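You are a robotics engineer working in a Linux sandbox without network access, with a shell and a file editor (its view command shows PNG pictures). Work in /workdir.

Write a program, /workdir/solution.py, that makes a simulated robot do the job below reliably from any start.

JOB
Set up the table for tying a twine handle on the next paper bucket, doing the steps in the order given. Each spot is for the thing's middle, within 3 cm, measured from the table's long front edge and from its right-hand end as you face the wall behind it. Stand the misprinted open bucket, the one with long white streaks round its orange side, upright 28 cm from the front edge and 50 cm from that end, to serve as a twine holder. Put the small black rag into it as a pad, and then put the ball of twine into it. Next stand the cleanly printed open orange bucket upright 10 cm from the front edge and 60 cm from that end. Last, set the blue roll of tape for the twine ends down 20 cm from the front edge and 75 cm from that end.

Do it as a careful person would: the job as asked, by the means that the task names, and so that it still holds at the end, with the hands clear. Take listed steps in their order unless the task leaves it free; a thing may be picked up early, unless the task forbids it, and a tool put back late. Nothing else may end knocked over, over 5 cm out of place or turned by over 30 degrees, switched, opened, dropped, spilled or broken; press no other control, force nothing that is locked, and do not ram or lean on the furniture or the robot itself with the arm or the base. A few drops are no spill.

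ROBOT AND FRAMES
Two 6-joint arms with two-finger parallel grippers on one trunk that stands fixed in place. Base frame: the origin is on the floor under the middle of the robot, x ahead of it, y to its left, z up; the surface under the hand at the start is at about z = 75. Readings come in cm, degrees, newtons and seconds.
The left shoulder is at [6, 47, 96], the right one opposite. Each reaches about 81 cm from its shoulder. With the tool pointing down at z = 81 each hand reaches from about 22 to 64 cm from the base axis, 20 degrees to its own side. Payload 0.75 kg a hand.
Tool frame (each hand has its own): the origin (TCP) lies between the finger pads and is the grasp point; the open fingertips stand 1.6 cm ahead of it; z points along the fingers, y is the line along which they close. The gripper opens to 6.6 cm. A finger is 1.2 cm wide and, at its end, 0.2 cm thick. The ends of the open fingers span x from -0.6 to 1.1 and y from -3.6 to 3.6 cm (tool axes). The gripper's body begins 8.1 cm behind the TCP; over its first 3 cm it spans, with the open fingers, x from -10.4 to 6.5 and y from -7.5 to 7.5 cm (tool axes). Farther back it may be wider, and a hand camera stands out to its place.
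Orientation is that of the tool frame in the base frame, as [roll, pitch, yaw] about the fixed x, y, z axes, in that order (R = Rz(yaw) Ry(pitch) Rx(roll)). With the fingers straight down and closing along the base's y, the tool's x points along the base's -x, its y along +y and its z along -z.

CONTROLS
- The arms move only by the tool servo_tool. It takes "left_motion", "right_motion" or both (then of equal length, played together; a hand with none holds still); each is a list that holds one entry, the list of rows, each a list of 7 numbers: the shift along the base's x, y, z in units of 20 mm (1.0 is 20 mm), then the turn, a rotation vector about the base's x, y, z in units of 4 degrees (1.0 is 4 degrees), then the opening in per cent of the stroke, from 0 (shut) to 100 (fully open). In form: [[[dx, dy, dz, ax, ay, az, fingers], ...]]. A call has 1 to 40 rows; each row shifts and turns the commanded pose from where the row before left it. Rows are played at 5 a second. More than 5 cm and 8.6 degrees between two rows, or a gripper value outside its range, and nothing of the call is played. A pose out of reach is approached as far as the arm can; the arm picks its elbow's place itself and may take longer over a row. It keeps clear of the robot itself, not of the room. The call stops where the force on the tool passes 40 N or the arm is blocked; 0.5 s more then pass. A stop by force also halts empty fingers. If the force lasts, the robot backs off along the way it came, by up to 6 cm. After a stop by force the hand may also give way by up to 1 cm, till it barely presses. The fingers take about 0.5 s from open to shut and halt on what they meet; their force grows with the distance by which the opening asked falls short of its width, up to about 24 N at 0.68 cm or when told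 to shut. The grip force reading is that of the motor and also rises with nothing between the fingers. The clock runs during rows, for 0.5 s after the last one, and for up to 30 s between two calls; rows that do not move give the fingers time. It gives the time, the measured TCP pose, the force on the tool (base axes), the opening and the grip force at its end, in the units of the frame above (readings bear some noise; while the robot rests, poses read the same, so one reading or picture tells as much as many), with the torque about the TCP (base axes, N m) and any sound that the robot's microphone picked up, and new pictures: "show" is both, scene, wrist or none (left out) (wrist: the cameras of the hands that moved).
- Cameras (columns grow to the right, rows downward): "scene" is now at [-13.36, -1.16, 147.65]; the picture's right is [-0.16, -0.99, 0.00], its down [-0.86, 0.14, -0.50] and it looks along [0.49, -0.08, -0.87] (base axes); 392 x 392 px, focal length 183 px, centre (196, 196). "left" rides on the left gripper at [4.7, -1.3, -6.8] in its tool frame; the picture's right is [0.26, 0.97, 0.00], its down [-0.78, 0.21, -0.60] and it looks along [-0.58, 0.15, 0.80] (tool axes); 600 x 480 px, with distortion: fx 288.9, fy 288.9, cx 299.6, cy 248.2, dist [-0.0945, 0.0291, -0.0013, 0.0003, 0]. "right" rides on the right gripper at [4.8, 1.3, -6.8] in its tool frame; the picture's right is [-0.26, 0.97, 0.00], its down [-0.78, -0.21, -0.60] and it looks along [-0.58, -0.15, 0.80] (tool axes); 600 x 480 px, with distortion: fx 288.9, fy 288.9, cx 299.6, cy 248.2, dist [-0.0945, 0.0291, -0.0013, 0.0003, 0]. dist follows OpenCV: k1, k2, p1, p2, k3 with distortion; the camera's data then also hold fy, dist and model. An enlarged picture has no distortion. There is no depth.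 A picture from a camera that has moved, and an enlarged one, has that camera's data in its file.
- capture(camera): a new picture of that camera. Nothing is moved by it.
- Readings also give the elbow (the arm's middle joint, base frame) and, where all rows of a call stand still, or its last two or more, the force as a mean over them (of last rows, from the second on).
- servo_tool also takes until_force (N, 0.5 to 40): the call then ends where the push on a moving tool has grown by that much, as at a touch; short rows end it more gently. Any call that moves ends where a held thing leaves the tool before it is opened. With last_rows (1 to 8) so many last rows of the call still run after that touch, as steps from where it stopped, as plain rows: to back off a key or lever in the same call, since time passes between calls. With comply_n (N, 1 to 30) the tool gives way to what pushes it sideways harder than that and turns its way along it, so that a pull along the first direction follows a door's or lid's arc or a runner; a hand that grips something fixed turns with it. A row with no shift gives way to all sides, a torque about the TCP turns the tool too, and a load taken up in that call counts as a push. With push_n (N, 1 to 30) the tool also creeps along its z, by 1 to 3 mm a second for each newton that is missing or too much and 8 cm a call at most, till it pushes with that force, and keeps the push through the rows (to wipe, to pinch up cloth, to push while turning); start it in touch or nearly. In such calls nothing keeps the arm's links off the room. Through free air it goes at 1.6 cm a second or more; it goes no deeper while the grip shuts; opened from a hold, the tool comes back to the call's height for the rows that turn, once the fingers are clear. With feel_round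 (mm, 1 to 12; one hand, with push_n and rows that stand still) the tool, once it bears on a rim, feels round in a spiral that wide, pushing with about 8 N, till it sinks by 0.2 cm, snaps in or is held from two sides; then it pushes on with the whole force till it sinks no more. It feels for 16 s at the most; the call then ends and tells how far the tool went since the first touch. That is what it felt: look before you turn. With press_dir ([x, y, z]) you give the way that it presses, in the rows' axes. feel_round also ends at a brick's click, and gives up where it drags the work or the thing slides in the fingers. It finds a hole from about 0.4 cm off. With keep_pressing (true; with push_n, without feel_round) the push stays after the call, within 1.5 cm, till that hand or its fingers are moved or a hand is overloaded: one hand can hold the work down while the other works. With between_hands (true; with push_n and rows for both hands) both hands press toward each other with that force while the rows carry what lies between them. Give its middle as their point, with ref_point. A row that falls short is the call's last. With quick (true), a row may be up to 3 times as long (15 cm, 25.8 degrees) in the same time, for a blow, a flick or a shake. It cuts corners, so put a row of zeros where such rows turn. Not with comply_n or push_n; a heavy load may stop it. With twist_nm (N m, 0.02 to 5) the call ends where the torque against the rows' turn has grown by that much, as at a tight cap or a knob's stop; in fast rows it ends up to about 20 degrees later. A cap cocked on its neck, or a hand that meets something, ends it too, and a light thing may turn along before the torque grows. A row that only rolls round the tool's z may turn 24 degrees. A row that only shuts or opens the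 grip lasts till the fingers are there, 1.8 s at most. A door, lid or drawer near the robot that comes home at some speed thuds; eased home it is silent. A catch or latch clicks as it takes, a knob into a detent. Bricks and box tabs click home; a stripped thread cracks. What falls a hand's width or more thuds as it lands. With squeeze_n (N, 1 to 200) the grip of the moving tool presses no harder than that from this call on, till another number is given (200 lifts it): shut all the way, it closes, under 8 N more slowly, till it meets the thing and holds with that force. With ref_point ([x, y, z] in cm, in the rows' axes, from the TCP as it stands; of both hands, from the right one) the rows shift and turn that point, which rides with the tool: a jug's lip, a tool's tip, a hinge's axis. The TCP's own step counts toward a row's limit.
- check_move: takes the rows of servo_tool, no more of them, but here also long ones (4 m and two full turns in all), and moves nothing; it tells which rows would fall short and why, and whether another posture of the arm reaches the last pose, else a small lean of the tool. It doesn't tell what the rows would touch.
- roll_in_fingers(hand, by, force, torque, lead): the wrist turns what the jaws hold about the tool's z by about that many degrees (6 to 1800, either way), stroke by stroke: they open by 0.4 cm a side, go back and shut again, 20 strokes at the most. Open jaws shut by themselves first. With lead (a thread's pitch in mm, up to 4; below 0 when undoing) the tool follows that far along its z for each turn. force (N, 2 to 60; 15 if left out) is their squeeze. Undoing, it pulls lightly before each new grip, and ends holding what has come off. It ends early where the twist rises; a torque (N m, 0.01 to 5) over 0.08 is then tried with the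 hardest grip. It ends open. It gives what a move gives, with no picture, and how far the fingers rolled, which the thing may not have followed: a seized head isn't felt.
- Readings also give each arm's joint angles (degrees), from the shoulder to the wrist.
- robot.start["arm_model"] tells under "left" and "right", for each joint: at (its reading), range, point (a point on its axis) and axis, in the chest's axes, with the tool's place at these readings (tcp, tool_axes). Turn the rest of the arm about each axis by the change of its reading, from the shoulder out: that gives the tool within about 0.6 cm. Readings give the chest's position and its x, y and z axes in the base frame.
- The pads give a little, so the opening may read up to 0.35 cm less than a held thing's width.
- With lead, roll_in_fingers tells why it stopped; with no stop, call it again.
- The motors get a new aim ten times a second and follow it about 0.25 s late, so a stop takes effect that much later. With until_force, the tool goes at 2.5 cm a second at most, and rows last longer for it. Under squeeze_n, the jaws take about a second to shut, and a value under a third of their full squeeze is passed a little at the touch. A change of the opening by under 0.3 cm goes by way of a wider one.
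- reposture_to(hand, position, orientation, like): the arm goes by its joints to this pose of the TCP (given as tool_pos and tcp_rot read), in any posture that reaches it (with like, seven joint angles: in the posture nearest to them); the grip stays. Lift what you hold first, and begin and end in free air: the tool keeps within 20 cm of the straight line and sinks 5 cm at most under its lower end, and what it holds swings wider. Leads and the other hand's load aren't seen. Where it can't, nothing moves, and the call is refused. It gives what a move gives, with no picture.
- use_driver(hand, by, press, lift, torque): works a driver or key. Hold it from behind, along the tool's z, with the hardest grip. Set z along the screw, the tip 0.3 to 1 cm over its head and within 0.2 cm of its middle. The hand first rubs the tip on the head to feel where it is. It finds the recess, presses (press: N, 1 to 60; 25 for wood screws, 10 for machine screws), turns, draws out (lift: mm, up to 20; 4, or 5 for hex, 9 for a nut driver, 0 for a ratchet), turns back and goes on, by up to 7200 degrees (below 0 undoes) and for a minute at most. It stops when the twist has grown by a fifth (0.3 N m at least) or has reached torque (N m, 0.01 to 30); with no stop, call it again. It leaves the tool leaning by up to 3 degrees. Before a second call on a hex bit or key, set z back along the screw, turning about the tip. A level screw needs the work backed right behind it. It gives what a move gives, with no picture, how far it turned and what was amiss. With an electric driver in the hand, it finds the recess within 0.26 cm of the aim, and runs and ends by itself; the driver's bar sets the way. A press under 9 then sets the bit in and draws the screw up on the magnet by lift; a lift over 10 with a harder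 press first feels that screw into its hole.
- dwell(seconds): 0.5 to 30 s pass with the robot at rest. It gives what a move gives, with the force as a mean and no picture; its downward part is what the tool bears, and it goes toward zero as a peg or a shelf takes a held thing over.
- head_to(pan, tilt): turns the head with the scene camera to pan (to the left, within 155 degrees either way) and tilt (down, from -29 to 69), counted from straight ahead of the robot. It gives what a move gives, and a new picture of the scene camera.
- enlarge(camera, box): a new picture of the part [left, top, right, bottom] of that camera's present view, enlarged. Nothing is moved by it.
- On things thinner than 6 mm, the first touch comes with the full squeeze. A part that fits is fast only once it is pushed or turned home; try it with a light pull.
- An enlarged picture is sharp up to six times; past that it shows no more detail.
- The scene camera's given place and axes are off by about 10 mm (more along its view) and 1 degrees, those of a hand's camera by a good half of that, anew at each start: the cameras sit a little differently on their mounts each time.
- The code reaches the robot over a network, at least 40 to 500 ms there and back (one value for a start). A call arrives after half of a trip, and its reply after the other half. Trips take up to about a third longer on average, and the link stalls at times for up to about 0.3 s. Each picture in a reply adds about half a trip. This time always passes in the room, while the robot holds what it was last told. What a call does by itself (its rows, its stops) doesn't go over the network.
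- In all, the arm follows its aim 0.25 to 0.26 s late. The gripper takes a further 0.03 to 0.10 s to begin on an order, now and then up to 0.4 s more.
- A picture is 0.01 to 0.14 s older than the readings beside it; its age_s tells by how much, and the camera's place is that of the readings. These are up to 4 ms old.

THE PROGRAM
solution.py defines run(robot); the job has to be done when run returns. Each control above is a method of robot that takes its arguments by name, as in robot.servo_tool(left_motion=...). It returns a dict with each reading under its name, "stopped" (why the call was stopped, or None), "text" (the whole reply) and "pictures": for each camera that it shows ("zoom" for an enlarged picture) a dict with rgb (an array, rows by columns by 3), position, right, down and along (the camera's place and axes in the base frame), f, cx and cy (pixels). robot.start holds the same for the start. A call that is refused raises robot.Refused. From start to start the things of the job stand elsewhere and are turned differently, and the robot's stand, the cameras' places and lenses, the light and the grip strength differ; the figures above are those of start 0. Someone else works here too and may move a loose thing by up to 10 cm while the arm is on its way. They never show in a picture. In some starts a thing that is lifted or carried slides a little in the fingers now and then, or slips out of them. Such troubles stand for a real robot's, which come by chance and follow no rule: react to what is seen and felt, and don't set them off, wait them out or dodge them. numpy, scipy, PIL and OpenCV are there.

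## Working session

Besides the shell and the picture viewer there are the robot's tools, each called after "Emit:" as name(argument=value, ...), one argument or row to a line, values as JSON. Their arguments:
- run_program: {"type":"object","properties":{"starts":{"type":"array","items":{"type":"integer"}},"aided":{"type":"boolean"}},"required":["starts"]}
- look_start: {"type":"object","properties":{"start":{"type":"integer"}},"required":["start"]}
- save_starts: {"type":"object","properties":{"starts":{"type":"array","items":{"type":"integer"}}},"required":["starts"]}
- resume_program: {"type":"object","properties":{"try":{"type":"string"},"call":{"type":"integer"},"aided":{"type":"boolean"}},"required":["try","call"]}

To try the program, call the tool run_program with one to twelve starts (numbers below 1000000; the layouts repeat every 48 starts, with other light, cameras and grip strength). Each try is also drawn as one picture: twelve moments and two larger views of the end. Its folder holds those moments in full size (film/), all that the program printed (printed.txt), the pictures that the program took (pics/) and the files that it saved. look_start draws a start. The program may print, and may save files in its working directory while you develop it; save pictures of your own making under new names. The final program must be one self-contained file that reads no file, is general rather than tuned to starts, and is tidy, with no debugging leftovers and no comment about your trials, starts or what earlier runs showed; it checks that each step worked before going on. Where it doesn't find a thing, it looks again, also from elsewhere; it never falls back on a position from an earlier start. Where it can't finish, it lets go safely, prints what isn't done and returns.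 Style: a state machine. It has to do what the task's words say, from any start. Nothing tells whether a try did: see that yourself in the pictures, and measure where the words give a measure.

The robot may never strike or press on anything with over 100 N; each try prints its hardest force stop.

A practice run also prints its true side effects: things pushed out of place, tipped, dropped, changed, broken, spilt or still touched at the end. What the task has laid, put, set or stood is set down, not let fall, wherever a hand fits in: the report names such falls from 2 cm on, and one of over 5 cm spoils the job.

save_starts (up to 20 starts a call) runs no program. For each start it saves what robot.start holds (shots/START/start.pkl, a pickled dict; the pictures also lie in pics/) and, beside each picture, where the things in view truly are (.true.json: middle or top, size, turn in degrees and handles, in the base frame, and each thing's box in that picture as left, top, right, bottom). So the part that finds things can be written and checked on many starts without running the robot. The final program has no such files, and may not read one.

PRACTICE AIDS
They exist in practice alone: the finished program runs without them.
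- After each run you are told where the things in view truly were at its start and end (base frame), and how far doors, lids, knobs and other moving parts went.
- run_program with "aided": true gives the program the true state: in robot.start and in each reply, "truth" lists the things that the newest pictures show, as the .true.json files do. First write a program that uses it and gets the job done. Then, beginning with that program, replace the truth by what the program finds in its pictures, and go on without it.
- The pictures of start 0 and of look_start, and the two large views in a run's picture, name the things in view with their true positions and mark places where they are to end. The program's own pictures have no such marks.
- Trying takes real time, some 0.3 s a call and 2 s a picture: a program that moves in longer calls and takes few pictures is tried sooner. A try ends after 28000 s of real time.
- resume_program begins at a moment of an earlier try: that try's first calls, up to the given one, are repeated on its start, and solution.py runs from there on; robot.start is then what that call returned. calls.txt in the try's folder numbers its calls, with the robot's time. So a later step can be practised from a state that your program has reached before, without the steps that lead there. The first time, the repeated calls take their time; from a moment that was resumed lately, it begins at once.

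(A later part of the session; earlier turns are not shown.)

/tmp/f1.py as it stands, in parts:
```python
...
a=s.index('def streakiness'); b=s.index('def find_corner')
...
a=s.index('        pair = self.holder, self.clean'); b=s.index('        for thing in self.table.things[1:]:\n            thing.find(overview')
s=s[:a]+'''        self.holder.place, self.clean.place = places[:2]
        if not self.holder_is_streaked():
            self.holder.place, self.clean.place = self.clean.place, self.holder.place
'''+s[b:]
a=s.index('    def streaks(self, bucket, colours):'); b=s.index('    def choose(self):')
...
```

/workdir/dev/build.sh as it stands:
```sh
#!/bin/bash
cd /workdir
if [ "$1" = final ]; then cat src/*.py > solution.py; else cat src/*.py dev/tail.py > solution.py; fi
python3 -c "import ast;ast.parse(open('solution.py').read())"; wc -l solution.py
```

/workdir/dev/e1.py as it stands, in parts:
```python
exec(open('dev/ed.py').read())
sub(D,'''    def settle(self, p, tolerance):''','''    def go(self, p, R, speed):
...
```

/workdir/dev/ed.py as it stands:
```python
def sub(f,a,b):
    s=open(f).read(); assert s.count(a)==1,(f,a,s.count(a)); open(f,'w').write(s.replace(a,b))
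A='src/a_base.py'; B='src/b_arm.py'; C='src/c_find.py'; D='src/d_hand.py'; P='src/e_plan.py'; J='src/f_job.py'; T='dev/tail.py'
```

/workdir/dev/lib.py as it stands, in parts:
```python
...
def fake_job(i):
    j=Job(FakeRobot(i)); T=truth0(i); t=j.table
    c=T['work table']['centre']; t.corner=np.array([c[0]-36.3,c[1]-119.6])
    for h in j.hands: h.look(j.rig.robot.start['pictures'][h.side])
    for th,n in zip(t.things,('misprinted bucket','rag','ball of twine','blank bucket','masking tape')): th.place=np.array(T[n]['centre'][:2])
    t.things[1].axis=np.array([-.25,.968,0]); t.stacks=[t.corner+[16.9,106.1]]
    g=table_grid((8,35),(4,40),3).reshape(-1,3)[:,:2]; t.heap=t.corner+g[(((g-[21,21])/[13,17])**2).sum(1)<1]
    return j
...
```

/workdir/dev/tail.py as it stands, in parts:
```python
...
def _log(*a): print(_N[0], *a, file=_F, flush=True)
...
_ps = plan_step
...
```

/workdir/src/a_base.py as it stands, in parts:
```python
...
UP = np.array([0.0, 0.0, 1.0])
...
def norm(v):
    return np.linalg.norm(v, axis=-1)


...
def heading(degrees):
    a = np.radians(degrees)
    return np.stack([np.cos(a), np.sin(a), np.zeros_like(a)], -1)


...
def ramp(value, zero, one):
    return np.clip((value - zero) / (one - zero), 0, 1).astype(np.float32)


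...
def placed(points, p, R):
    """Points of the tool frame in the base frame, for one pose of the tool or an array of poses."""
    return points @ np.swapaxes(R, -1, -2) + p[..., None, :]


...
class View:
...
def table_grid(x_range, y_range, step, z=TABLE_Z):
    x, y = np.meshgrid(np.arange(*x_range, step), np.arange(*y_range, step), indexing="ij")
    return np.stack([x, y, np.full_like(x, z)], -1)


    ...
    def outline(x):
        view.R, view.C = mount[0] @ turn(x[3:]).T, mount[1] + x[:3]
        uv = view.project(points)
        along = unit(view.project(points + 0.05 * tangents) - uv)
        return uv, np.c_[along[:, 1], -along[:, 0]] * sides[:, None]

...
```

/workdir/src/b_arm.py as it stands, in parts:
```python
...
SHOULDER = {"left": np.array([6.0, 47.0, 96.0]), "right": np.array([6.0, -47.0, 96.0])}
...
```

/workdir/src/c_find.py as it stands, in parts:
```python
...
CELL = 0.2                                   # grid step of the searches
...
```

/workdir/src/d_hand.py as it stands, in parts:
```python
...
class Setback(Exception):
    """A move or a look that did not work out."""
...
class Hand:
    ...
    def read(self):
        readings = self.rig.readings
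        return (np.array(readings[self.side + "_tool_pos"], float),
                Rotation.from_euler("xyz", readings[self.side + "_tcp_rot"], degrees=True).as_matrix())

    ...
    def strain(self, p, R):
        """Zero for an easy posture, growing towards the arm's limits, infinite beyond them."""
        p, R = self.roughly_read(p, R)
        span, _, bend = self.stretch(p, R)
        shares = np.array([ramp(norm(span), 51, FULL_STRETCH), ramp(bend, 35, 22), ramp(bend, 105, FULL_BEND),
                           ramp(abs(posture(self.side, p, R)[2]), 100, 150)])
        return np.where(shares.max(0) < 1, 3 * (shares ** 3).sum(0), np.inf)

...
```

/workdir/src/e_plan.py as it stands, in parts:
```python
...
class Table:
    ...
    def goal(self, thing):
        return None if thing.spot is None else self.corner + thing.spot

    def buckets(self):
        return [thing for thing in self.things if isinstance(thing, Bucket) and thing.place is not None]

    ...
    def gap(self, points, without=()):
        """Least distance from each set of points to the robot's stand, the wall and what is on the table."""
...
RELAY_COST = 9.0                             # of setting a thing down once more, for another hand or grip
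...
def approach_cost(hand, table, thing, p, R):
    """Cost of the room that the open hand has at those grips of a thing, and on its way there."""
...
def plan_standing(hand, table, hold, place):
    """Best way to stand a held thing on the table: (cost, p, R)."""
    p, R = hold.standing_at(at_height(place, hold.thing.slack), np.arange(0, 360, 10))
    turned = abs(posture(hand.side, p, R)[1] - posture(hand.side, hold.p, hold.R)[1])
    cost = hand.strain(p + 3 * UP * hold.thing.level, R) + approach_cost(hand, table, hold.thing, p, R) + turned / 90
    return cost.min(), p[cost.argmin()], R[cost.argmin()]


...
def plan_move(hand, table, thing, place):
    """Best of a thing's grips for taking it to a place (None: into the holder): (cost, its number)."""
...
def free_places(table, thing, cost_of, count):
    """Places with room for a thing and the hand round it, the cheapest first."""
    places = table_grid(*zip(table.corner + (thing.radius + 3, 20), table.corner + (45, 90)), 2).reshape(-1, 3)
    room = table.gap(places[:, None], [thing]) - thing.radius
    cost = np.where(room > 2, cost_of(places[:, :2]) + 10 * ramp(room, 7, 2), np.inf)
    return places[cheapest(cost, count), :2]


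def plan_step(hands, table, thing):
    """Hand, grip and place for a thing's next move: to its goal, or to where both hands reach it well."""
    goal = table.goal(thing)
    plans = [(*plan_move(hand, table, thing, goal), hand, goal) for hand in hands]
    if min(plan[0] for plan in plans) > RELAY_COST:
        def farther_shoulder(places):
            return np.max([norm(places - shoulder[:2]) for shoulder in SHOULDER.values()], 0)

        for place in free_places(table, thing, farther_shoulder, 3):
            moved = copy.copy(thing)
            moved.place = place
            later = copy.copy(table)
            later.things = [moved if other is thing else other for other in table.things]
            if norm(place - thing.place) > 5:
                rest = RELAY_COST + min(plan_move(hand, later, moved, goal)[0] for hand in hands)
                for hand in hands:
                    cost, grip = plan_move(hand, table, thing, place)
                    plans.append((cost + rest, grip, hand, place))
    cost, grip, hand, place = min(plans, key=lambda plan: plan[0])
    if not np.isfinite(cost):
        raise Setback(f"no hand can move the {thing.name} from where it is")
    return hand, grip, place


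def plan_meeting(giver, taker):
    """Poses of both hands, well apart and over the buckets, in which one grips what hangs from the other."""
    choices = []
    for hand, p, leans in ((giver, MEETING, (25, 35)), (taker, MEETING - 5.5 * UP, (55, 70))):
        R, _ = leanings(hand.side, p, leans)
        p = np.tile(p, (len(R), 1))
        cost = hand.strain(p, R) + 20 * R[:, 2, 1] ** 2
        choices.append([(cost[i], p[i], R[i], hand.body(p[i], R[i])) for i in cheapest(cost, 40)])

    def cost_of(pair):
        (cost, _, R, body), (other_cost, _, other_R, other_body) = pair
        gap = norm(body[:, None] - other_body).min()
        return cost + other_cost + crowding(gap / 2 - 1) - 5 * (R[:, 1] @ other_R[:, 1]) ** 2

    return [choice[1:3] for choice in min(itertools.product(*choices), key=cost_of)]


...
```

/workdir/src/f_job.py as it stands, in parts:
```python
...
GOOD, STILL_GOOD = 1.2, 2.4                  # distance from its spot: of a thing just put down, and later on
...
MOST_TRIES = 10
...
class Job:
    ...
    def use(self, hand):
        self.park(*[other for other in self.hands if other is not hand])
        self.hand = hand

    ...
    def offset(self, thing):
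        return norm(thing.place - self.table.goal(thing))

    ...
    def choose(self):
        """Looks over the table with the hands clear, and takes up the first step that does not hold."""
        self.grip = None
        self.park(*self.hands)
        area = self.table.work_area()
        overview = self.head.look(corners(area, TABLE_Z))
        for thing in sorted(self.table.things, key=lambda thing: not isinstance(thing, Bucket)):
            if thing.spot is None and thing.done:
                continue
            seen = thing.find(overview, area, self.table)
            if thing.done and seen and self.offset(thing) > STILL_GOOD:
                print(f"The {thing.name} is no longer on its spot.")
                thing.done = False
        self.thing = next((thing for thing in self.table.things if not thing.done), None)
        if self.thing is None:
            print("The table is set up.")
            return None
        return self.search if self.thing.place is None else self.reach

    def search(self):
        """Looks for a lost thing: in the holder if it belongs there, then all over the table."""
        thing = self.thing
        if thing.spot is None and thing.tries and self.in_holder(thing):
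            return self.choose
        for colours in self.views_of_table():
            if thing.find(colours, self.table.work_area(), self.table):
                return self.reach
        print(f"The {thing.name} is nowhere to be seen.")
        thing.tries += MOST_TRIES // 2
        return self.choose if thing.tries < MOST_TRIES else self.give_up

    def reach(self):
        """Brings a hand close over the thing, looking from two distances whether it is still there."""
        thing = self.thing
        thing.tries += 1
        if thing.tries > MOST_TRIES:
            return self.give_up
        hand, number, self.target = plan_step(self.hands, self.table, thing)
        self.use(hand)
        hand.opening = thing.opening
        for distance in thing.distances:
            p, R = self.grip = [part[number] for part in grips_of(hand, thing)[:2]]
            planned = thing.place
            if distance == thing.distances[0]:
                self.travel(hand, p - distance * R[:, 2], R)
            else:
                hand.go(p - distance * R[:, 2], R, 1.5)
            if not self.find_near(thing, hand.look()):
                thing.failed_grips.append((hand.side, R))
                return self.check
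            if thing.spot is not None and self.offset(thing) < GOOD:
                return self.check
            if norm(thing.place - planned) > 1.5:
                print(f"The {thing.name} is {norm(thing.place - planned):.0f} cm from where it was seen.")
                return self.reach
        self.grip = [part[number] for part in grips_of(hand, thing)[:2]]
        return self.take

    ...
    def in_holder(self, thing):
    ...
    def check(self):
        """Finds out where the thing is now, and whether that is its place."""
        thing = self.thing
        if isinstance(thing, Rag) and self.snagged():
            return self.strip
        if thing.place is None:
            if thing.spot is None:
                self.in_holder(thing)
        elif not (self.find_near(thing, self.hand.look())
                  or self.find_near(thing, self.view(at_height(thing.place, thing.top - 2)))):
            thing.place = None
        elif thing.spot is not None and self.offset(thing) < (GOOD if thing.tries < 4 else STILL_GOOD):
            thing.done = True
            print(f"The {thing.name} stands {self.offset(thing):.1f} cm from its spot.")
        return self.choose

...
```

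```bash
cd /workdir; cat > /tmp/e3.py <<'EOF'
exec(open('dev/ed.py').read())
sub(P, '''    def buckets(self):
''', '''    def step(self):
        """The thing of the first step that is not done."""
        return next((thing for thing in self.things if not thing.done), None)

    def after_moving(self, thing, place):
        later, moved = copy.copy(self), copy.copy(thing)
        moved.place = place
        later.things = [moved if other is thing else other for other in self.things]
        return later

    def buckets(self):
''')
sub(P, '''    cost = hand.strain(p + 3 * UP * hold.thing.level, R) + approach_cost(hand, table, hold.thing, p, R) + turned / 90
''', '''    cost = hand.strain(p + 3 * UP * hold.thing.level, R) + approach_cost(hand, table, hold.thing, p, R) + turned / 90
    cost[table.gap(placed(hold.points, p, R), [hold.thing]) < 0] = np.inf
''')
s=open(P).read()
i=s.index('def plan_step('); j=s.index('def plan_meeting')
s=s[:i]+'''def plan_either(hands, table, thing, place):
    """The better hand's way to take a thing to a place: (cost, grip, hand, place)."""
    return min([(*plan_move(hand, table, thing, place), hand, place) for hand in hands], key=lambda plan: plan[0])


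def plan_delivery(hands, table):
    """Next move of the step's thing, to its goal or to where both hands reach it well: (cost, grip, hand, place)."""
    def farther_shoulder(places):
        return np.max([norm(places - shoulder[:2]) for shoulder in SHOULDER.values()], 0)

    thing = table.step()
    plans = [plan_either(hands, table, thing, table.goal(thing))]
    if plans[0][0] > RELAY_COST:
        for place in free_places(table, thing, farther_shoulder, 3):
            cost, *move = plan_either(hands, table, thing, place)
            if norm(place - thing.place) > 5 and np.isfinite(cost):
                later = table.after_moving(thing, place)
                plans.append((cost + RELAY_COST + plan_either(hands, later, later.step(), table.goal(thing))[0], *move))
    return min(plans, key=lambda plan: plan[0])


def plan_step(hands, table):
    """The next move as (thing, grip, hand, place): of the step's thing, or of a later one that is in its way."""
    step = table.step()
    cost, *move = plan_delivery(hands, table)
    if np.isfinite(cost):
        return step, *move
    ends = np.array([step.place, table.things[0].place if step.spot is None else table.goal(step)])
    others = [thing for thing in table.things if thing is not step and not thing.done and thing.place is not None]
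    for other in sorted(others, key=lambda other: norm(ends - other.place).min() - other.radius)[:2]:
        def aside(places):
            near = ramp(norm(places[:, None] - ends).min(1) - other.radius, 18, 8)
            too_soon = other.spot is not None and norm(places - table.goal(other)) < 6
            return np.where(too_soon, np.inf, norm(places - other.place) + 30 * near)

        for place in free_places(table, other, aside, 24)[::6]:
            cost, *move = plan_either(hands, table, other, place)
            if np.isfinite(cost) and np.isfinite(plan_delivery(hands, table.after_moving(other, place))[0]):
                return other, *move
    raise Setback(f"no hand can move the {step.name} from where it is")


'''+s[j:]
open(P,'w').write(s)

sub(J, '''        self.thing = next((thing for thing in self.table.things if not thing.done), None)
''', '''        self.thing = self.table.step()
''')
sub(J, '''        thing = self.thing
        thing.tries += 1
        if thing.tries > MOST_TRIES:
            return self.give_up
        hand, number, self.target = plan_step(self.hands, self.table, thing)
        self.use(hand)
''', '''        step = self.thing = self.table.step()
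        step.tries += 1
        if step.tries > MOST_TRIES:
            return self.give_up
        thing, number, hand, self.target = plan_step(self.hands, self.table)
        if thing is not step:
            print(f"The {thing.name} is in the way of the {step.name}.")
            self.thing = thing
        self.use(hand)
''')
sub(J, '''            if thing.spot is not None and self.offset(thing) < GOOD:
                return self.check
''', '''            if thing is step and thing.spot is not None and self.offset(thing) < GOOD:
                return self.check
''')
sub(J, '''        if thing.place is None:
            if thing.spot is None:
                self.in_holder(thing)
''', '''        if thing is not self.table.step():
            return self.choose
        if thing.place is None:
            if thing.spot is None:
                self.in_holder(thing)
''')
sub(T, '''def plan_step(hands, table, thing):
    t0 = time.process_time(); r = _ps(hands, table, thing); _log('   plan', thing.name, r[0].side, r[1], r[2], f'{time.process_time()-t0:.1f}s'); return r
''', '''def plan_step(hands, table):
    t0 = time.process_time(); r = _ps(hands, table); _log('   plan', r[0].name, r[2].side, r[1], r[3], f'{time.process_time()-t0:.1f}s'); return r
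''')
EOF
python3 /tmp/e3.py; grep -n "holder.done" src/f_job.py
```

```text
314:                self.holder.done = False
407:            if self.thing.tries % 2 == 0 or not self.holder.done and self.thing.spot is None:
```

```bash
cd /workdir; cat > /tmp/e4.py <<'EOF'
exec(open('dev/ed.py').read())
sub(J, '''        if thing is not self.table.step():
            return self.choose
        if thing.place is None:
''', '''        tolerance = GOOD if thing.tries < 4 else STILL_GOOD
        if thing.place is None:
''')
sub(J, '''        elif thing.spot is not None and self.offset(thing) < (GOOD if thing.tries < 4 else STILL_GOOD):
''', '''        elif thing is self.table.step() and thing.spot is not None and self.offset(thing) < tolerance:
''')
EOF
python3 /tmp/e4.py
cat > dev/mc.py <<'EOF'
# usage: mc.py seed seconds  k:m ...   (step k, thing m moved by the worker)
exec(open('/workdir/dev/lib.py').read())
seed=int(sys.argv[1]); rng=np.random.default_rng(seed); T0=time.time(); kinds=[tuple(map(int,a.split(':'))) for a in sys.argv[3:]]
J={}
while time.time()-T0<float(sys.argv[2]):
    i=int(rng.choice([0,9,13,2,23,4,7,3,8,16,12,25,29,20,27,31])); k,m=kinds[rng.integers(len(kinds))]
    try:
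        if i not in J: j=fake_job(i); J[i]=j,[t.place.copy() for t in j.table.things]
    except FileNotFoundError: continue
    j,P=J[i]; t=j.table
    for n,th in enumerate(t.things): th.place=P[n].copy() if n>=k else t.goal(th); th.done=n<k
    g=table_grid((-6,6),(-6,6),CELL).reshape(-1,3); a=heading(rng.uniform(-60,40)); j.holder.covered=g[(abs(g@a)<5.5)&(abs(np.cross(g,a)[:,2])<3.2)][:,:2] if k==2 else np.zeros((0,2))
    th=t.things[m]
    for _ in range(200):
        d=rng.uniform(4.5,10)*heading(rng.uniform(0,360))[:2]; th.place=P[m]+d
        near=os.environ.get('NEAR') and t.gap(th.outline(),[th])>float(os.environ['NEAR'])
        if not near and t.gap(th.outline(),[th])>0.3 and th.place[0]>t.corner[0]+th.radius and norm(t.heap-th.place).min()>th.radius: break
    else: continue
    t0=time.time(); tag=f'{k}:{m} {th.name[:5]} L{i} {d.round(0)} {th.place.round(0)}'
    try:
        x,n,h,place=plan_step(j.hands,t); c=plan_move(h,t,x,place)[0]; direct=place is None or x.spot is not None and norm(place-t.goal(x))<.1
        print(tag,h.side[0],f'{c:.1f}','CLEAR '+x.name[:5]+str((place-x.place).round(0)) if x is not t.step() else 'direct' if direct else 'relay',f'{time.time()-t0:.0f}s',flush=True)
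    except Setback: print(tag,'FAIL',f'{time.time()-t0:.0f}s',flush=True)
EOF
(OMP_NUM_THREADS=1 NEAR=3 python3 dev/mc.py 21 500 2:2 > /tmp/mc_a.txt 2>&1 & OMP_NUM_THREADS=1 NEAR=4 python3 dev/mc.py 22 500 0:0 0:2 0:3 2:3 3:3 4:4 3:4 > /tmp/mc_b.txt 2>&1; wait); wc -l /tmp/mc_?.txt; grep -E "FAIL|CLEAR|Error" /tmp/mc_?.txt | cut -c6-
```

```text
  37 /tmp/mc_a.txt
 110 /tmp/mc_b.txt
 147 total
mc_a.txt:2:2 ball  L29 [-7. -2.] [45. 11.] l 0.1 CLEAR clean[-2. 11.] 19s
mc_a.txt:2:2 ball  L29 [-5. -2.] [47. 11.] l 0.1 CLEAR clean[-2. 11.] 21s
mc_a.txt:2:2 ball  L12 [-9.  1.] [48. 21.] l 0.2 CLEAR clean[2. 9.] 19s
mc_a.txt:2:2 ball  L8 [-8. -3.] [50.  7.] l 0.1 CLEAR clean[-0.  7.] 8s
mc_b.txt:2:3 clean L25 [9. 0.] [43. 23.] l 0.1 CLEAR clean[-7.  8.] 19s
mc_b.txt:2:3 clean L7 [ 1. -9.] [30.  3.] l 0.3 CLEAR clean[ 2. 20.] 26s
```

```bash
cd /workdir; dev/build.sh
```

```text
1779 solution.py
```

Emit:
run_program(
  starts=[1108,2018,2069,2121,2174,2228,2283,2339],
  aided=true,
)

```text
start 1108: the program ran to its end; ended at 311 s after 165 calls; force stops 0; side effects: none; picture: runs/040_start1108/film.png
truly, at the start (base frame, cm): misprinted bucket middle [29.0, -7.0, 82.2], turned -90.0 degrees; work table middle [56.4, 61.4, 37.5], turned -90.0 degrees; rag middle [60.3, -33.0, 76.3], its own corners [[58.6, -28.6, 76.4], [61.0, -38.3, 76.4], [60.5, -37.6, 75.3], [58.1, -28.0, 75.3]], 33% lying open; ball of twine middle [51.3, 8.1, 78.6], turned 75.0 degrees; blank bucket middle [34.4, 13.3, 82.2], turned 13.0 degrees; masking tape middle [55.4, 24.9, 76.2], turned -164.0 degrees; finished bucket middle [37.0, 47.9, 96.1], turned 60.0 degrees; finished bucket middle [37.0, 47.9, 95.2], turned 50.0 degrees; finished bucket middle [37.0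, 47.9, 94.3], turned 70.0 degrees; finished bucket middle [37.0, 47.9, 93.5], turned 40.0 degrees; twine length middle [35.1, -21.6, 75.1]; finished bucket middle [37.0, 47.9, 92.6], turned 80.0 degrees; finished bucket middle [37.0, 47.9, 91.7], turned 60.0 degrees; finished bucket middle [37.0, 47.9, 90.8], turned 30.0 degrees; twine length middle [33.2, -29.3, 76.7]; twine length middle [38.3, -26.6, 76.8]
truly, at the end (base frame, cm): misprinted bucket middle [47.9, -9.1, 82.2], turned -88.0 degrees; work table middle [56.4, 61.4, 37.5], turned -90.0 degrees; rag middle [48.8, -7.7, 77.0], its own corners [[44.5, -10.2, 77.3], [53.7, -6.8, 76.9], [53.0, -4.7, 76.6], [45.0, -10.2, 76.1]], 37% lying open; ball of twine middle [50.5, -11.7, 80.0], turned -177.0 degrees; blank bucket middle [30.3, 1.9, 82.2], turned 14.0 degrees; masking tape middle [40.0, 16.9, 76.2], turned 136.0 degrees; finished bucket middle [37.0, 47.9, 96.1], turned 60.0 degrees; finished bucket middle [37.0, 47.9, 95.2], turned 50.0 degrees; finished bucket middle [37.0, 47.9, 94.3], turned 70.0 degrees; finished bucket middle [37.0, 47.9, 93.5], turned 40.0 degrees; finished bucket middle [37.0, 47.9, 92.6], turned 80.0 degrees; finished bucket middle [37.0, 47.9, 91.7], turned 60.0 degrees; finished bucket middle [37.0, 47.9, 90.8], turned 30.0 degrees; finished bucket middle [37.0, 47.9, 90.0], turned 70.0 degrees; finished bucket middle [37.0, 47.9, 89.1], turned 50.0 degrees; finished bucket middle [37.0, 47.9, 88.2], turned 90.0 degrees
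The misprinted bucket stands 0.8 cm from its spot.
The rag is in the holder.
The ball of twine is in the holder.
The clean bucket stands 0.3 cm from its spot.
The tape stands 0.3 cm from its spot.
The table is set up.

start 2018: the program ran to its end; ended at 293 s after 146 calls; force stops 0; side effects: none; picture: runs/040_start2018/film.png
truly, at the start (base frame, cm): misprinted bucket middle [30.7, 1.2, 82.2], turned 1.0 degrees; work table middle [56.4, 71.4, 37.5], turned -90.0 degrees; rag middle [60.3, -23.0, 76.3], its own corners [[58.6, -18.6, 76.4], [61.0, -28.3, 76.4], [60.5, -27.6, 75.3], [58.1, -18.0, 75.3]], 33% lying open; ball of twine middle [51.1, 17.9, 78.6], turned 2.0 degrees; blank bucket middle [32.6, 23.8, 82.2], turned -5.0 degrees; masking tape middle [53.0, 35.3, 76.2], turned 68.0 degrees; twine length middle [35.1, -11.6, 75.1]; twine length middle [38.3, -16.6, 76.8]; twine length middle [38.3, -14.2, 75.8]; twine length middle [34.3, -20.1, 77.3]; twine length middle [33.2, -19.3, 76.7]; twine length middle [38.9, -14.4, 75.8]; twine length middle [42.0, -12.2, 76.1]; twine length middle [33.4, -19.5, 76.6]; twine length middle [33.4, -19.6, 76.5]; twine length middle [42.4, -12.3, 76.0]
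truly, at the end (base frame, cm): misprinted bucket middle [48.6, 2.3, 82.2], turned 0.0 degrees; work table middle [56.4, 71.4, 37.5], turned -90.0 degrees; rag middle [50.2, 4.0, 77.6], its own corners [[47.2, 0.2, 76.8], [53.4, 6.8, 79.9], [53.6, 6.9, 77.5], [49.7, 0.5, 76.0]], 33% lying open; ball of twine middle [51.0, -0.5, 80.3], turned -29.0 degrees; blank bucket middle [30.2, 12.2, 82.2], turned -6.0 degrees; masking tape middle [40.4, 27.8, 76.2], turned 101.0 degrees; finished bucket middle [37.0, 57.9, 96.1], turned 60.0 degrees; finished bucket middle [37.0, 57.9, 95.2], turned 50.0 degrees; finished bucket middle [37.0, 57.9, 94.3], turned 70.0 degrees; finished bucket middle [37.0, 57.9, 93.5], turned 40.0 degrees; finished bucket middle [37.0, 57.9, 92.6], turned 80.0 degrees; finished bucket middle [37.0, 57.9, 91.7], turned 60.0 degrees; finished bucket middle [37.0, 57.9, 90.8], turned 30.0 degrees; finished bucket middle [37.0, 57.9, 90.0], turned 70.0 degrees; twine length middle [37.6, -35.1, 77.1]; finished bucket middle [37.0, 57.9, 89.1], turned 50.0 degrees
The misprinted bucket stands 0.5 cm from its spot.
The rag is in the holder.
The ball of twine is 7 cm from where it was seen.
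The ball of twine is in the holder.
The clean bucket stands 0.4 cm from its spot.
The tape stands 0.8 cm from its spot.
The table is set up.

start 2069: the program ran to its end; ended at 261 s after 136 calls; force stops 0; side effects: none; picture: runs/040_start2069/film.png
truly, at the start (base frame, cm): misprinted bucket middle [29.0, 3.0, 82.2], turned -90.0 degrees; work table middle [56.4, 71.4, 37.5], turned -90.0 degrees; rag middle [60.3, -23.0, 76.3], its own corners [[58.6, -18.7, 76.4], [61.0, -28.3, 76.4], [60.5, -27.7, 75.3], [58.1, -18.0, 75.3]], 33% lying open; ball of twine middle [50.3, 20.3, 78.6], turned -84.0 degrees; blank bucket middle [31.8, 24.7, 82.2], turned -172.0 degrees; masking tape middle [51.2, 33.9, 76.2], turned -149.0 degrees; twine length middle [35.1, -11.6, 75.1]; twine length middle [38.3, -14.2, 75.8]; twine length middle [38.3, -16.6, 76.8]; twine length middle [38.9, -14.4, 75.8]; twine length middle [42.0, -12.2, 76.1]; twine length middle [33.2, -19.3, 76.7]; twine length middle [34.3, -20.1, 77.3]; twine length middle [42.4, -12.4, 76.0]; twine length middle [33.3, -19.5, 76.6]; finished bucket middle [37.0, 57.9, 96.1], turned 60.0 degrees
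truly, at the end (base frame, cm): misprinted bucket middle [49.0, 1.9, 82.2], turned -90.0 degrees; work table middle [56.4, 71.4, 37.5], turned -90.0 degrees; rag middle [49.2, 3.9, 77.2], its own corners [[45.8, 0.0, 76.8], [54.4, 5.0, 76.7], [51.7, 6.0, 76.1], [45.6, 1.4, 76.1]], 37% lying open; ball of twine middle [51.2, -1.0, 79.8], turned -78.0 degrees; blank bucket middle [30.3, 12.0, 82.2], turned -173.0 degrees; masking tape middle [40.1, 27.1, 76.2], turned -110.0 degrees; finished bucket middle [37.0, 57.9, 96.1], turned 60.0 degrees; finished bucket middle [37.0, 57.9, 95.2], turned 50.0 degrees; finished bucket middle [37.0, 57.9, 94.3], turned 70.0 degrees; finished bucket middle [37.0, 57.9, 93.5], turned 40.0 degrees; finished bucket middle [37.0, 57.9, 92.6], turned 80.0 degrees; finished bucket middle [37.0, 57.9, 91.7], turned 60.0 degrees; finished bucket middle [37.0, 57.9, 90.8], turned 30.0 degrees; finished bucket middle [37.0, 57.9, 90.0], turned 70.0 degrees; finished bucket middle [37.0, 57.9, 89.1], turned 50.0 degrees; twine length middle [37.6, -35.1, 77.1]
The misprinted bucket stands 0.4 cm from its spot.
The rag is in the holder.
The ball of twine is in the holder.
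The clean bucket stands 0.3 cm from its spot.
The tape stands 0.6 cm from its spot.
The table is set up.

start 2121: the program ran to its end; ended at 383 s after 196 calls; force stops 0; side effects: none; picture: runs/040_start2121/film.png
truly, at the start (base frame, cm): misprinted bucket middle [29.0, -2.0, 82.2], turned -90.0 degrees; work table middle [56.4, 66.4, 37.5], turned -90.0 degrees; rag middle [60.3, -28.0, 76.3], its own corners [[58.6, -23.6, 76.4], [61.0, -33.3, 76.4], [60.5, -32.6, 75.3], [58.1, -23.0, 75.3]], 33% lying open; ball of twine middle [52.0, 12.1, 78.6], turned -165.0 degrees; blank bucket middle [31.5, 18.2, 82.2], turned -20.0 degrees; masking tape middle [54.9, 27.8, 76.2], turned 94.0 degrees; twine length middle [35.1, -16.6, 75.1]; twine length middle [38.3, -19.2, 75.8]; twine length middle [38.3, -21.6, 76.8]; twine length middle [38.9, -19.4, 75.8]; twine length middle [42.0, -17.2, 76.1]; twine length middle [33.2, -24.3, 76.7]; twine length middle [42.4, -17.3, 76.0]; twine length middle [34.3, -25.1, 77.3]; twine length middle [33.4, -24.5, 76.6]; twine length middle [33.4, -24.6, 76.5]
truly, at the end (base frame, cm): misprinted bucket middle [48.1, -3.2, 82.2], turned -103.0 degrees; work table middle [56.4, 66.4, 37.5], turned -90.0 degrees; rag middle [49.3, -2.7, 76.9], its own corners [[44.6, -3.8, 77.6], [54.3, -1.9, 77.2], [54.5, -1.4, 76.1], [45.3, -5.7, 76.1]], 37% lying open; ball of twine middle [50.3, -0.1, 80.7], turned -142.0 degrees; blank bucket middle [30.0, 7.3, 82.2], turned -23.0 degrees; masking tape middle [40.1, 22.6, 76.2], turned 74.0 degrees; finished bucket middle [37.0, 52.9, 96.1], turned 60.0 degrees; finished bucket middle [37.0, 52.9, 95.2], turned 50.0 degrees; finished bucket middle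 [37.0, 52.9, 94.3], turned 70.0 degrees; finished bucket middle [37.0, 52.9, 93.5], turned 40.0 degrees; finished bucket middle [37.0, 52.9, 92.6], turned 80.0 degrees; finished bucket middle [37.0, 52.9, 91.7], turned 60.0 degrees; finished bucket middle [37.0, 52.9, 90.8], turned 30.0 degrees; finished bucket middle [37.0, 52.9, 90.0], turned 70.0 degrees; finished bucket middle [37.0, 52.9, 89.1], turned 50.0 degrees; finished bucket middle [37.0, 52.9, 88.2], turned 90.0 degrees
The misprinted bucket stands 0.3 cm from its spot.
The rag is in the holder.
The ball of twine is in the holder.
The clean bucket stands 0.6 cm from its spot.
The tape stands 0.6 cm from its spot.
The table is set up.

start 2174: the program ran to its end; ended at 300 s after 163 calls; force stops 0; side effects: none; picture: runs/040_start2174/film.png
truly, at the start (base frame, cm): misprinted bucket middle [29.0, -2.0, 82.2], turned -90.0 degrees; work table middle [56.4, 66.4, 37.5], turned -90.0 degrees; rag middle [60.3, -28.0, 76.3], its own corners [[58.6, -23.6, 76.4], [61.0, -33.3, 76.4], [60.5, -32.6, 75.3], [58.1, -23.0, 75.3]], 33% lying open; ball of twine middle [50.4, 13.6, 78.6], turned 104.0 degrees; blank bucket middle [32.9, 18.2, 82.2], turned -87.0 degrees; masking tape middle [54.0, 28.4, 76.2], turned -137.0 degrees; twine length middle [35.1, -16.6, 75.1]; finished bucket middle [37.0, 52.9, 96.1], turned 60.0 degrees; finished bucket middle [37.0, 52.9, 95.2], turned 50.0 degrees; twine length middle [38.3, -19.2, 75.8]; finished bucket middle [37.0, 52.9, 94.3], turned 70.0 degrees; twine length middle [38.3, -21.6, 76.8]; twine length middle [42.0, -17.2, 76.1]; twine length middle [38.9, -19.4, 75.8]; twine length middle [42.4, -17.3, 76.0]; finished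 bucket middle [37.0, 52.9, 93.5], turned 40.0 degrees
truly, at the end (base frame, cm): misprinted bucket middle [47.7, -3.5, 82.2], turned -110.0 degrees; work table middle [56.4, 66.4, 37.5], turned -90.0 degrees; rag middle [48.3, -2.9, 76.9], its own corners [[44.1, -6.2, 77.2], [53.0, -1.9, 76.8], [52.7, 0.0, 76.2], [44.7, -6.4, 76.1]], 37% lying open; ball of twine middle [50.9, -5.3, 80.3], turned 141.0 degrees; blank bucket middle [30.1, 7.1, 82.2], turned -90.0 degrees; masking tape middle [40.0, 21.5, 76.2], turned -61.0 degrees; finished bucket middle [37.0, 52.9, 96.1], turned 60.0 degrees; finished bucket middle [37.0, 52.9, 95.2], turned 50.0 degrees; finished bucket middle [37.0, 52.9, 94.3], turned 70.0 degrees; finished bucket middle [37.0, 52.9, 93.5], turned 40.0 degrees; finished bucket middle [37.0, 52.9, 92.6], turned 80.0 degrees; finished bucket middle [37.0, 52.9, 91.7], turned 60.0 degrees; finished bucket middle [37.0, 52.9, 90.8], turned 30.0 degrees; finished bucket middle [37.0, 52.9, 90.0], turned 70.0 degrees; finished bucket middle [37.0, 52.9, 89.1], turned 50.0 degrees; finished bucket middle [37.0, 52.9, 88.2], turned 90.0 degrees
The misprinted bucket stands 0.8 cm from its spot.
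The rag is in the holder.
The ball of twine is in the holder.
The clean bucket stands 0.3 cm from its spot.
The tape stands 0.3 cm from its spot.
The table is set up.

start 2228: the program ran to its end; ended at 320 s after 164 calls; force stops 0; side effects: none; picture: runs/040_start2228/film.png
truly, at the start (base frame, cm): misprinted bucket middle [30.9, -2.6, 82.2], turned 173.0 degrees; work table middle [56.4, 66.4, 37.5], turned -90.0 degrees; rag middle [60.3, -28.0, 76.3], its own corners [[58.6, -23.7, 76.4], [61.0, -33.3, 76.4], [60.5, -32.7, 75.3], [58.1, -23.0, 75.3]], 33% lying open; ball of twine middle [50.8, 13.6, 78.6], turned -98.0 degrees; blank bucket middle [29.2, 18.4, 82.2], turned -8.0 degrees; masking tape middle [52.2, 31.3, 76.2], turned 164.0 degrees; twine length middle [35.1, -16.6, 75.1]; twine length middle [33.2, -24.3, 76.7]; twine length middle [34.3, -25.1, 77.3]; twine length middle [38.3, -21.6, 76.8]; twine length middle [33.3, -24.5, 76.6]; twine length middle [38.3, -19.2, 75.8]; twine length middle [33.4, -24.6, 76.5]; twine length middle [28.7, -23.0, 75.1]; twine length middle [33.3, -24.6, 76.4]; twine length middle [38.9, -19.4, 75.8]
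truly, at the end (base frame, cm): misprinted bucket middle [48.1, -3.2, 82.2], turned 156.0 degrees; work table middle [56.4, 66.4, 37.5], turned -90.0 degrees; rag middle [48.9, -2.9, 76.9], its own corners [[44.2, -4.9, 77.3], [53.9, -3.3, 77.1], [53.6, -0.5, 76.1], [44.6, -5.4, 76.1]], 37% lying open; ball of twine middle [50.1, -0.1, 80.6], turned -67.0 degrees; blank bucket middle [29.9, 7.2, 82.2], turned -9.0 degrees; masking tape middle [40.1, 22.3, 76.2], turned 105.0 degrees; finished bucket middle [37.0, 52.9, 96.1], turned 60.0 degrees; finished bucket middle [37.0, 52.9, 95.2], turned 50.0 degrees; finished bucket middle [37.0, 52.9, 94.3], turned 70.0 degrees; finished bucket middle [37.0, 52.9, 93.5], turned 40.0 degrees; finished bucket middle [37.0, 52.9, 92.6], turned 80.0 degrees; finished bucket middle [37.0, 52.9, 91.7], turned 60.0 degrees; finished bucket middle [37.0, 52.9, 90.8], turned 30.0 degrees; finished bucket middle [37.0, 52.9, 90.0], turned 70.0 degrees; finished bucket middle [37.0, 52.9, 89.1], turned 50.0 degrees; finished bucket middle [37.0, 52.9, 88.2], turned 90.0 degrees
The misprinted bucket stands 0.6 cm from its spot.
The rag is in the holder.
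The ball of twine is in the holder.
The clean bucket stands 0.7 cm from its spot.
The tape stands 0.3 cm from its spot.
The table is set up.

start 2283: the program ran to its end; ended at 339 s after 162 calls; force stops 0; side effects: none; picture: runs/040_start2283/film.png
truly, at the start (base frame, cm): misprinted bucket middle [37.9, -8.9, 82.2], turned -90.0 degrees; work table middle [61.4, 61.4, 37.5], turned -90.0 degrees; rag middle [65.3, -33.0, 76.3], its own corners [[63.6, -28.6, 76.4], [66.0, -38.3, 76.4], [65.5, -37.6, 75.3], [63.1, -28.0, 75.3]], 33% lying open; ball of twine middle [57.0, 9.0, 78.6], turned -90.0 degrees; blank bucket middle [37.2, 13.7, 82.2], turned -68.0 degrees; masking tape middle [57.5, 28.2, 76.2], turned -95.0 degrees; finished bucket middle [42.0, 47.9, 96.1], turned 60.0 degrees; finished bucket middle [42.0, 47.9, 95.2], turned 50.0 degrees; twine length middle [33.7, -28.0, 75.1]; finished bucket middle [42.0, 47.9, 94.3], turned 70.0 degrees; twine length middle [38.2, -29.3, 76.7]; finished bucket middle [42.0, 47.9, 93.5], turned 40.0 degrees; twine length middle [38.4, -29.5, 76.6]; twine length middle [39.3, -30.1, 77.3]; twine length middle [38.4, -29.6, 76.5]; twine length middle [38.3, -29.6, 76.4]
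truly, at the end (base frame, cm): misprinted bucket middle [52.0, -8.1, 82.2], turned -86.0 degrees; work table middle [61.4, 61.4, 37.5], turned -90.0 degrees; rag middle [52.0, -10.4, 77.4], its own corners [[55.0, -12.4, 78.5], [49.6, -5.2, 76.7], [49.3, -11.6, 76.2], [55.5, -11.0, 76.1]], 36% lying open; ball of twine middle [55.2, -6.3, 79.8], turned -63.0 degrees; blank bucket middle [34.3, 2.3, 82.2], turned -70.0 degrees; masking tape middle [44.8, 17.5, 76.2], turned -159.0 degrees; finished bucket middle [42.0, 47.9, 96.1], turned 60.0 degrees; finished bucket middle [42.0, 47.9, 95.2], turned 50.0 degrees; finished bucket middle [42.0, 47.9, 94.3], turned 70.0 degrees; finished bucket middle [42.0, 47.9, 93.5], turned 40.0 degrees; finished bucket middle [42.0, 47.9, 92.6], turned 80.0 degrees; finished bucket middle [42.0, 47.9, 91.7], turned 60.0 degrees; finished bucket middle [42.0, 47.9, 90.8], turned 30.0 degrees; finished bucket middle [42.0, 47.9, 90.0], turned 70.0 degrees; finished bucket middle [42.0, 47.9, 89.1], turned 50.0 degrees; finished bucket middle [42.0, 47.9, 88.2], turned 90.0 degrees
The misprinted bucket stands 0.7 cm from its spot.
The rag is in the holder.
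The ball of twine is in the holder.
The clean bucket stands 0.6 cm from its spot.
The tape stands 0.6 cm from its spot.
The table is set up.

start 2339: the program ran to its end; ended at 338 s after 164 calls; force stops 0; side effects: none; picture: runs/040_start2339/film.png
truly, at the start (base frame, cm): misprinted bucket middle [29.0, -7.0, 82.2], turned -90.0 degrees; work table middle [56.4, 61.4, 37.5], turned -90.0 degrees; rag middle [60.3, -33.0, 76.3], its own corners [[58.6, -28.7, 76.4], [61.0, -38.3, 76.4], [60.5, -37.7, 75.3], [58.1, -28.0, 75.3]], 33% lying open; ball of twine middle [53.2, 8.3, 78.6], turned -97.0 degrees; blank bucket middle [31.6, 13.2, 82.2], turned -20.0 degrees; masking tape middle [55.3, 21.4, 76.2], turned 22.0 degrees; finished bucket middle [37.0, 47.9, 96.1], turned 60.0 degrees; finished bucket middle [37.0, 47.9, 95.2], turned 50.0 degrees; finished bucket middle [37.0, 47.9, 94.3], turned 70.0 degrees; finished bucket middle [37.0, 47.9, 93.5], turned 40.0 degrees; finished bucket middle [37.0, 47.9, 92.6], turned 80.0 degrees; finished bucket middle [37.0, 47.9, 91.7], turned 60.0 degrees; finished bucket middle [37.0, 47.9, 90.8], turned 30.0 degrees; finished bucket middle [37.0, 47.9, 90.0], turned 70.0 degrees; finished bucket middle [37.0, 47.9, 89.1], turned 50.0 degrees; finished bucket middle [37.0, 47.9, 88.2], turned 90.0 degrees
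truly, at the end (base frame, cm): misprinted bucket middle [47.2, -8.5, 82.2], turned -89.0 degrees; work table middle [56.4, 61.4, 37.5], turned -90.0 degrees; rag middle [48.8, -8.6, 77.0], its own corners [[44.7, -11.7, 77.2], [53.9, -7.4, 77.5], [53.4, -5.9, 76.2], [44.9, -11.6, 76.1]], 36% lying open; ball of twine middle [44.8, -5.8, 79.9], turned -71.0 degrees; blank bucket middle [30.4, 2.1, 82.2], turned -21.0 degrees; masking tape middle [40.4, 16.8, 76.2], turned -13.0 degrees; finished bucket middle [37.0, 47.9, 96.1], turned 60.0 degrees; finished bucket middle [37.0, 47.9, 95.2], turned 50.0 degrees; finished bucket middle [37.0, 47.9, 94.3], turned 70.0 degrees; finished bucket middle [37.0, 47.9, 93.5], turned 40.0 degrees; finished bucket middle [37.0, 47.9, 92.6], turned 80.0 degrees; finished bucket middle [37.0, 47.9, 91.7], turned 60.0 degrees; finished bucket middle [37.0, 47.9, 90.8], turned 30.0 degrees; finished bucket middle [37.0, 47.9, 90.0], turned 70.0 degrees; finished bucket middle [37.0, 47.9, 89.1], turned 50.0 degrees; finished bucket middle [37.0, 47.9, 88.2], turned 90.0 degrees
The misprinted bucket stands 0.9 cm from its spot.
The rag is in the holder.
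The ball of twine is in the holder.
The clean bucket is 7 cm from where it was seen.
The clean bucket stands 0.5 cm from its spot.
The tape stands 0.2 cm from its spot.
The table is set up.
```

```bash
cd /workdir; grep -n -E "SETBACK|MOVED|STATE choose" runs/039_start1108/dev.txt | cut -c1-150 | sed -n 1,22p; grep -c . runs/040_start2121/dev.txt; grep -E "STATE (take|put)|plan " runs/040_start2121/dev.txt | cut -c1-140
```

```text
51:27 STATE choose misprinted bucket {'at': 27, 'centre': [47.8, -8.6, 82.2], 'tilt': 0}
71:38    MOVED rag [60.3, -32.9, 76.3] 37 [60.1, -33.0, 76.6]
92:54    MOVED rag [47.5, -9.1, 79.6] 53 [48.9, -8.0, 77.2]
102:59 STATE choose rag {'at': 59, 'centre': [48.9, -8.0, 77.2], 'corners': [[54.7, -8.6, 77.6], [51.7, -2.9, 77.9], [43.1, -8.0, 76.6], [45.4, -13.3,
117:66    MOVED ball of twine [51.3, 8.1, 78.6] 65 [45.6, 3.8, 78.6]
124:71 SETBACK the fingers missed the ball of twine
137:79 STATE choose ball of twine {'at': 79, 'centre': [45.6, 3.8, 78.6], 'tilt': 0}
144:81 SETBACK no hand can move the ball of twine from where it is
154:85 STATE choose ball of twine {'at': 85, 'centre': [45.6, 3.8, 78.6], 'tilt': 0}
161:87 SETBACK no hand can move the ball of twine from where it is
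171:91 STATE choose ball of twine {'at': 91, 'centre': [45.6, 3.8, 78.6], 'tilt': 0}
178:93 SETBACK no hand can move the ball of twine from where it is
188:97 STATE choose ball of twine {'at': 97, 'centre': [45.6, 3.8, 78.6], 'tilt': 0}
195:99 SETBACK no hand can move the ball of twine from where it is
205:103 STATE choose ball of twine {'at': 103, 'centre': [45.6, 3.8, 78.6], 'tilt': 0}
212:105 SETBACK no hand can move the ball of twine from where it is
222:109 STATE choose ball of twine {'at': 109, 'centre': [45.6, 3.8, 78.6], 'tilt': 0}
229:111 SETBACK no hand can move the ball of twine from where it is
239:115 STATE choose ball of twine {'at': 115, 'centre': [45.6, 3.8, 78.6], 'tilt': 0}
246:117 SETBACK no hand can move the ball of twine from where it is
256:121 STATE choose ball of twine {'at': 121, 'centre': [45.6, 3.8, 78.6], 'tilt': 0}
263:123 SETBACK no hand can move the ball of twine from where it is
342
8    plan misprinted bucket right 255 [47.9 -2.8] 1.5s
12 STATE take misprinted bucket {'at': 12, 'centre': [29.0, -2.0, 82.2], 'tilt': 0}
23 STATE put misprinted bucket {'at': 23, 'centre': [46.9, -3.5, 84.8], 'tilt': 5}
31    plan misprinted bucket right 227 [47.9 -2.8] 1.3s
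38    plan misprinted bucket right 227 [47.9 -2.8] 1.2s
42 STATE take misprinted bucket {'at': 42, 'centre': [47.0, -3.1, 82.2], 'tilt': 0}
54 STATE put misprinted bucket {'at': 54, 'centre': [47.8, -3.4, 84.7], 'tilt': 1}
62    plan rag right 801 None 0.7s
66 STATE take rag {'at': 66, 'centre': [60.3, -28.0, 76.3], 'corners': [[63.9, -32.2, 75.7], [61.4, -22.8, 76.5], [56.2, -23.6, 75.9], [58.8
78 STATE put rag {'at': 78, 'centre': [47.7, -3.5, 97.4], 'corners': [[51.5, -4.3, 100.4], [51.7, -2.0, 99.5], [44.3, -1.8, 93.7], [44.8, -6
95    plan ball of twine left 321 [28.6 -2.8] 15.2s
99 STATE take ball of twine {'at': 99, 'centre': [52.0, 12.1, 78.6], 'tilt': 0}
111 STATE put ball of twine {'at': 111, 'centre': [28.2, -2.8, 83.0], 'tilt': 5}
123    plan ball of twine right 3 None 3.4s
127 STATE take ball of twine {'at': 127, 'centre': [28.1, -2.5, 78.6], 'tilt': 0}
138 STATE put ball of twine {'at': 138, 'centre': [50.4, -1.4, 96.3], 'tilt': 18}
157    plan clean bucket left 80 [29.9  7.2] 0.8s
161 STATE take clean bucket {'at': 161, 'centre': [31.5, 18.2, 82.2], 'tilt': 0}
171 STATE put clean bucket {'at': 171, 'centre': [29.8, 7.6, 84.9], 'tilt': 0}
178    plan tape left 143 [39.9 22.2] 0.5s
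182 STATE take tape {'at': 180, 'centre': [54.9, 27.8, 76.2], 'tilt': 0}
190 STATE put tape {'at': 180, 'centre': [54.9, 27.8, 76.2], 'tilt': 0}
```

```bash
cd /workdir; sed -n '/^23 STATE put/,/^42 STATE take/p' runs/040_start2121/dev.txt | cut -c1-170; cat > dev/xs.py <<'EOF'


_run = run
def run(robot):
    robot.start['pictures'] = {s: robot.capture(camera=s)['pictures'][s] for s in ('left', 'right')}
    _run(robot)
EOF
dev/build.sh; cat dev/xs.py >> solution.py; sed -n 138,143p runs/039_start1108/dev.txt | cut -c1-150
```

```text
23 STATE put misprinted bucket {'at': 23, 'centre': [46.9, -3.5, 84.8], 'tilt': 5}
24   r p[ 44.59 -10.97  88.53] ln6 yw-20 lag[-0.17 -0.18  0.6 ] F[2.7, 3.8, 5.9] w0.0 t42.0 HELD[0.32 7.24 5.94] z83.4 tl5  
25   r p[ 44.82 -10.78  87.77] ln6 yw-20 lag[-0.25 -0.18  0.91] F[-2.7, -1.8, 7.6] w0.0 t43.4 HELD[0.26 7.27 5.91] z82.7 tl5  
25    before release {'at': 25, 'centre': [47.3, -3.3, 82.7], 'tilt': 5}
26   r p[ 44.8  -10.77  87.45] ln6 yw-20 lag[-0.26 -0.17  0.6 ] F[0.0, 1.1, 4.4] w4.64 t44.9  {'squeeze_n': 200} 
27   r p[ 44.3  -11.38  98.66] ln5 yw-20 lag[-0.23  0.06 -1.75] F[-3.4, -2.2, -10.3] w4.64 t47.9   
28   r p[ 44.55 -11.51 100.85] ln5 yw-20 lag[-0.2  0.  -1.3] F[-8.5, -6.3, -9.4] w4.64 t49.2   
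28 STATE check misprinted bucket {'at': 28, 'centre': [47.0, -3.1, 82.2], 'tilt': 0}
29   look r innov[-0.04 -0.04 -0.02] [-0.12  0.07 -0.06]
29    find misprinted bucket: True [46.6 -2.7]  err[-0.4  0.4] at29 z82.2 tilt0
29 STATE choose misprinted bucket {'at': 29, 'centre': [47.0, -3.1, 82.2], 'tilt': 0}
30   r p[ 30.45 -37.99 108.73] ln1 yw-0 lag[ 0.46 -0.    0.73] F[12.3, 5.2, 6.4] w4.64 t53.1   
31    find misprinted bucket: True [46.6 -2.7]  err[-0.4  0.4] at31 z82.2 tilt0
31    find clean bucket: True [31.2 18.5]  err[-0.3  0.3] at31 z82.2 tilt0
31    find rag: True [ 59.33 -27.75] [-0.3   0.95  0.  ] err[-0.97  0.25] at31 z76.3 tiltNone
31    find ball of twine: True [51.5 12.4]  err[-0.5  0.3] at31 z78.6 tilt0
31    find tape: True [54.5 28. ]  err[-0.4  0.2] at31 z76.2 tilt0
31 STATE reach misprinted bucket {'at': 31, 'centre': [47.0, -3.1, 82.2], 'tilt': 0}
31    plan misprinted bucket right 227 [47.9 -2.8] 1.3s
32   r p[ 41.76 -11.57 100.61] ln6 yw-30 lag[-0.05 -0.56  0.27] F[-16.8, -16.0, -7.4] w4.64 t59.1   
33   look r innov[-0.05 -0.01 -0.01] [-0.03 -0.02  0.08]
33    find misprinted bucket: True [46.5 -2.8]  err[-0.5  0.3] at33 z82.2 tilt0
34   r p[ 41.92 -10.84  94.11] ln6 yw-30 lag[-0.13 -0.34  0.74] F[3.6, 2.5, 7.2] w4.64 t61.7   
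35   look r innov[0.   0.02 0.01] [0.06 0.09 0.05]
35    find misprinted bucket: True [46.8 -2.9]  err[-0.2  0.2] at35 z82.2 tilt0
35 STATE check misprinted bucket {'at': 35, 'centre': [47.0, -3.1, 82.2], 'tilt': 0}
36   look r innov[-0.01  0.01 -0.03] [-0.02  0.   -0.  ]
36    find misprinted bucket: True [46.7 -2.8]  err[-0.3  0.3] at36 z82.2 tilt0
36 STATE choose misprinted bucket {'at': 36, 'centre': [47.0, -3.1, 82.2], 'tilt': 0}
37   r p[ 30.33 -37.92 108.47] ln1 yw-0 lag[0.34 0.08 0.48] F[12.7, 6.3, 6.0] w4.64 t66.5   
38    find misprinted bucket: True [46.6 -2.7]  err[-0.4  0.4] at38 z82.2 tilt0
38    find clean bucket: True [31.2 18.5]  err[-0.3  0.3] at38 z82.2 tilt0
38    find rag: True [ 59.33 -27.74] [-0.3   0.95  0.  ] err[-0.97  0.26] at38 z76.3 tiltNone
38    find ball of twine: True [51.5 12.4]  err[-0.5  0.3] at38 z78.6 tilt0
38    find tape: True [54.5 28. ]  err[-0.4  0.2] at38 z76.2 tilt0
38 STATE reach misprinted bucket {'at': 38, 'centre': [47.0, -3.1, 82.2], 'tilt': 0}
38    plan misprinted bucket right 227 [47.9 -2.8] 1.2s
39   r p[ 41.66 -11.07 100.66] ln6 yw-30 lag[-0.14 -0.06  0.32] F[-16.9, -17.0, -8.3] w4.64 t72.5   
40   look r innov[0.02 0.03 0.02] [-0.03  0.07 -0.  ]
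40    find misprinted bucket: True [46.5 -2.6]  err[-0.5  0.5] at40 z82.2 tilt0
41   r p[ 41.88 -10.49  94.26] ln6 yw-30 lag[-0.17 -0.18  0.89] F[3.9, 3.6, 6.9] w4.64 t75.1   
42   look r innov[-0.02 -0.    0.02] [-0.03 -0.02  0.04]
42    find misprinted bucket: True [46.6 -2.7]  err[-0.4  0.4] at42 z82.2 tilt0
42 STATE take misprinted bucket {'at': 42, 'centre': [47.0, -3.1, 82.2], 'tilt': 0}
1779 solution.py
80   l p[ 26.38  35.7  112.15] ln1 yw-0 lag[ 0.38 -0.3   0.14] F[10.2, -7.0, 6.8] w4.0 t150.4   
81    find misprinted bucket: True [46.8 -7.7]  err[-1.  1.] at81 z82.2 tilt0
81    find clean bucket: True [33.4 14.1]  err[-1.   0.8] at81 z82.2 tilt0
81    find ball of twine: True [44.6  5.2]  err[-1.   1.4] at81 z78.6 tilt0
81    find tape: True [54.3 25.8]  err[-1.1  0.9] at81 z76.2 tilt0
81 STATE reach ball of twine {'at': 81, 'centre': [45.6, 3.8, 78.6], 'tilt': 0}
```

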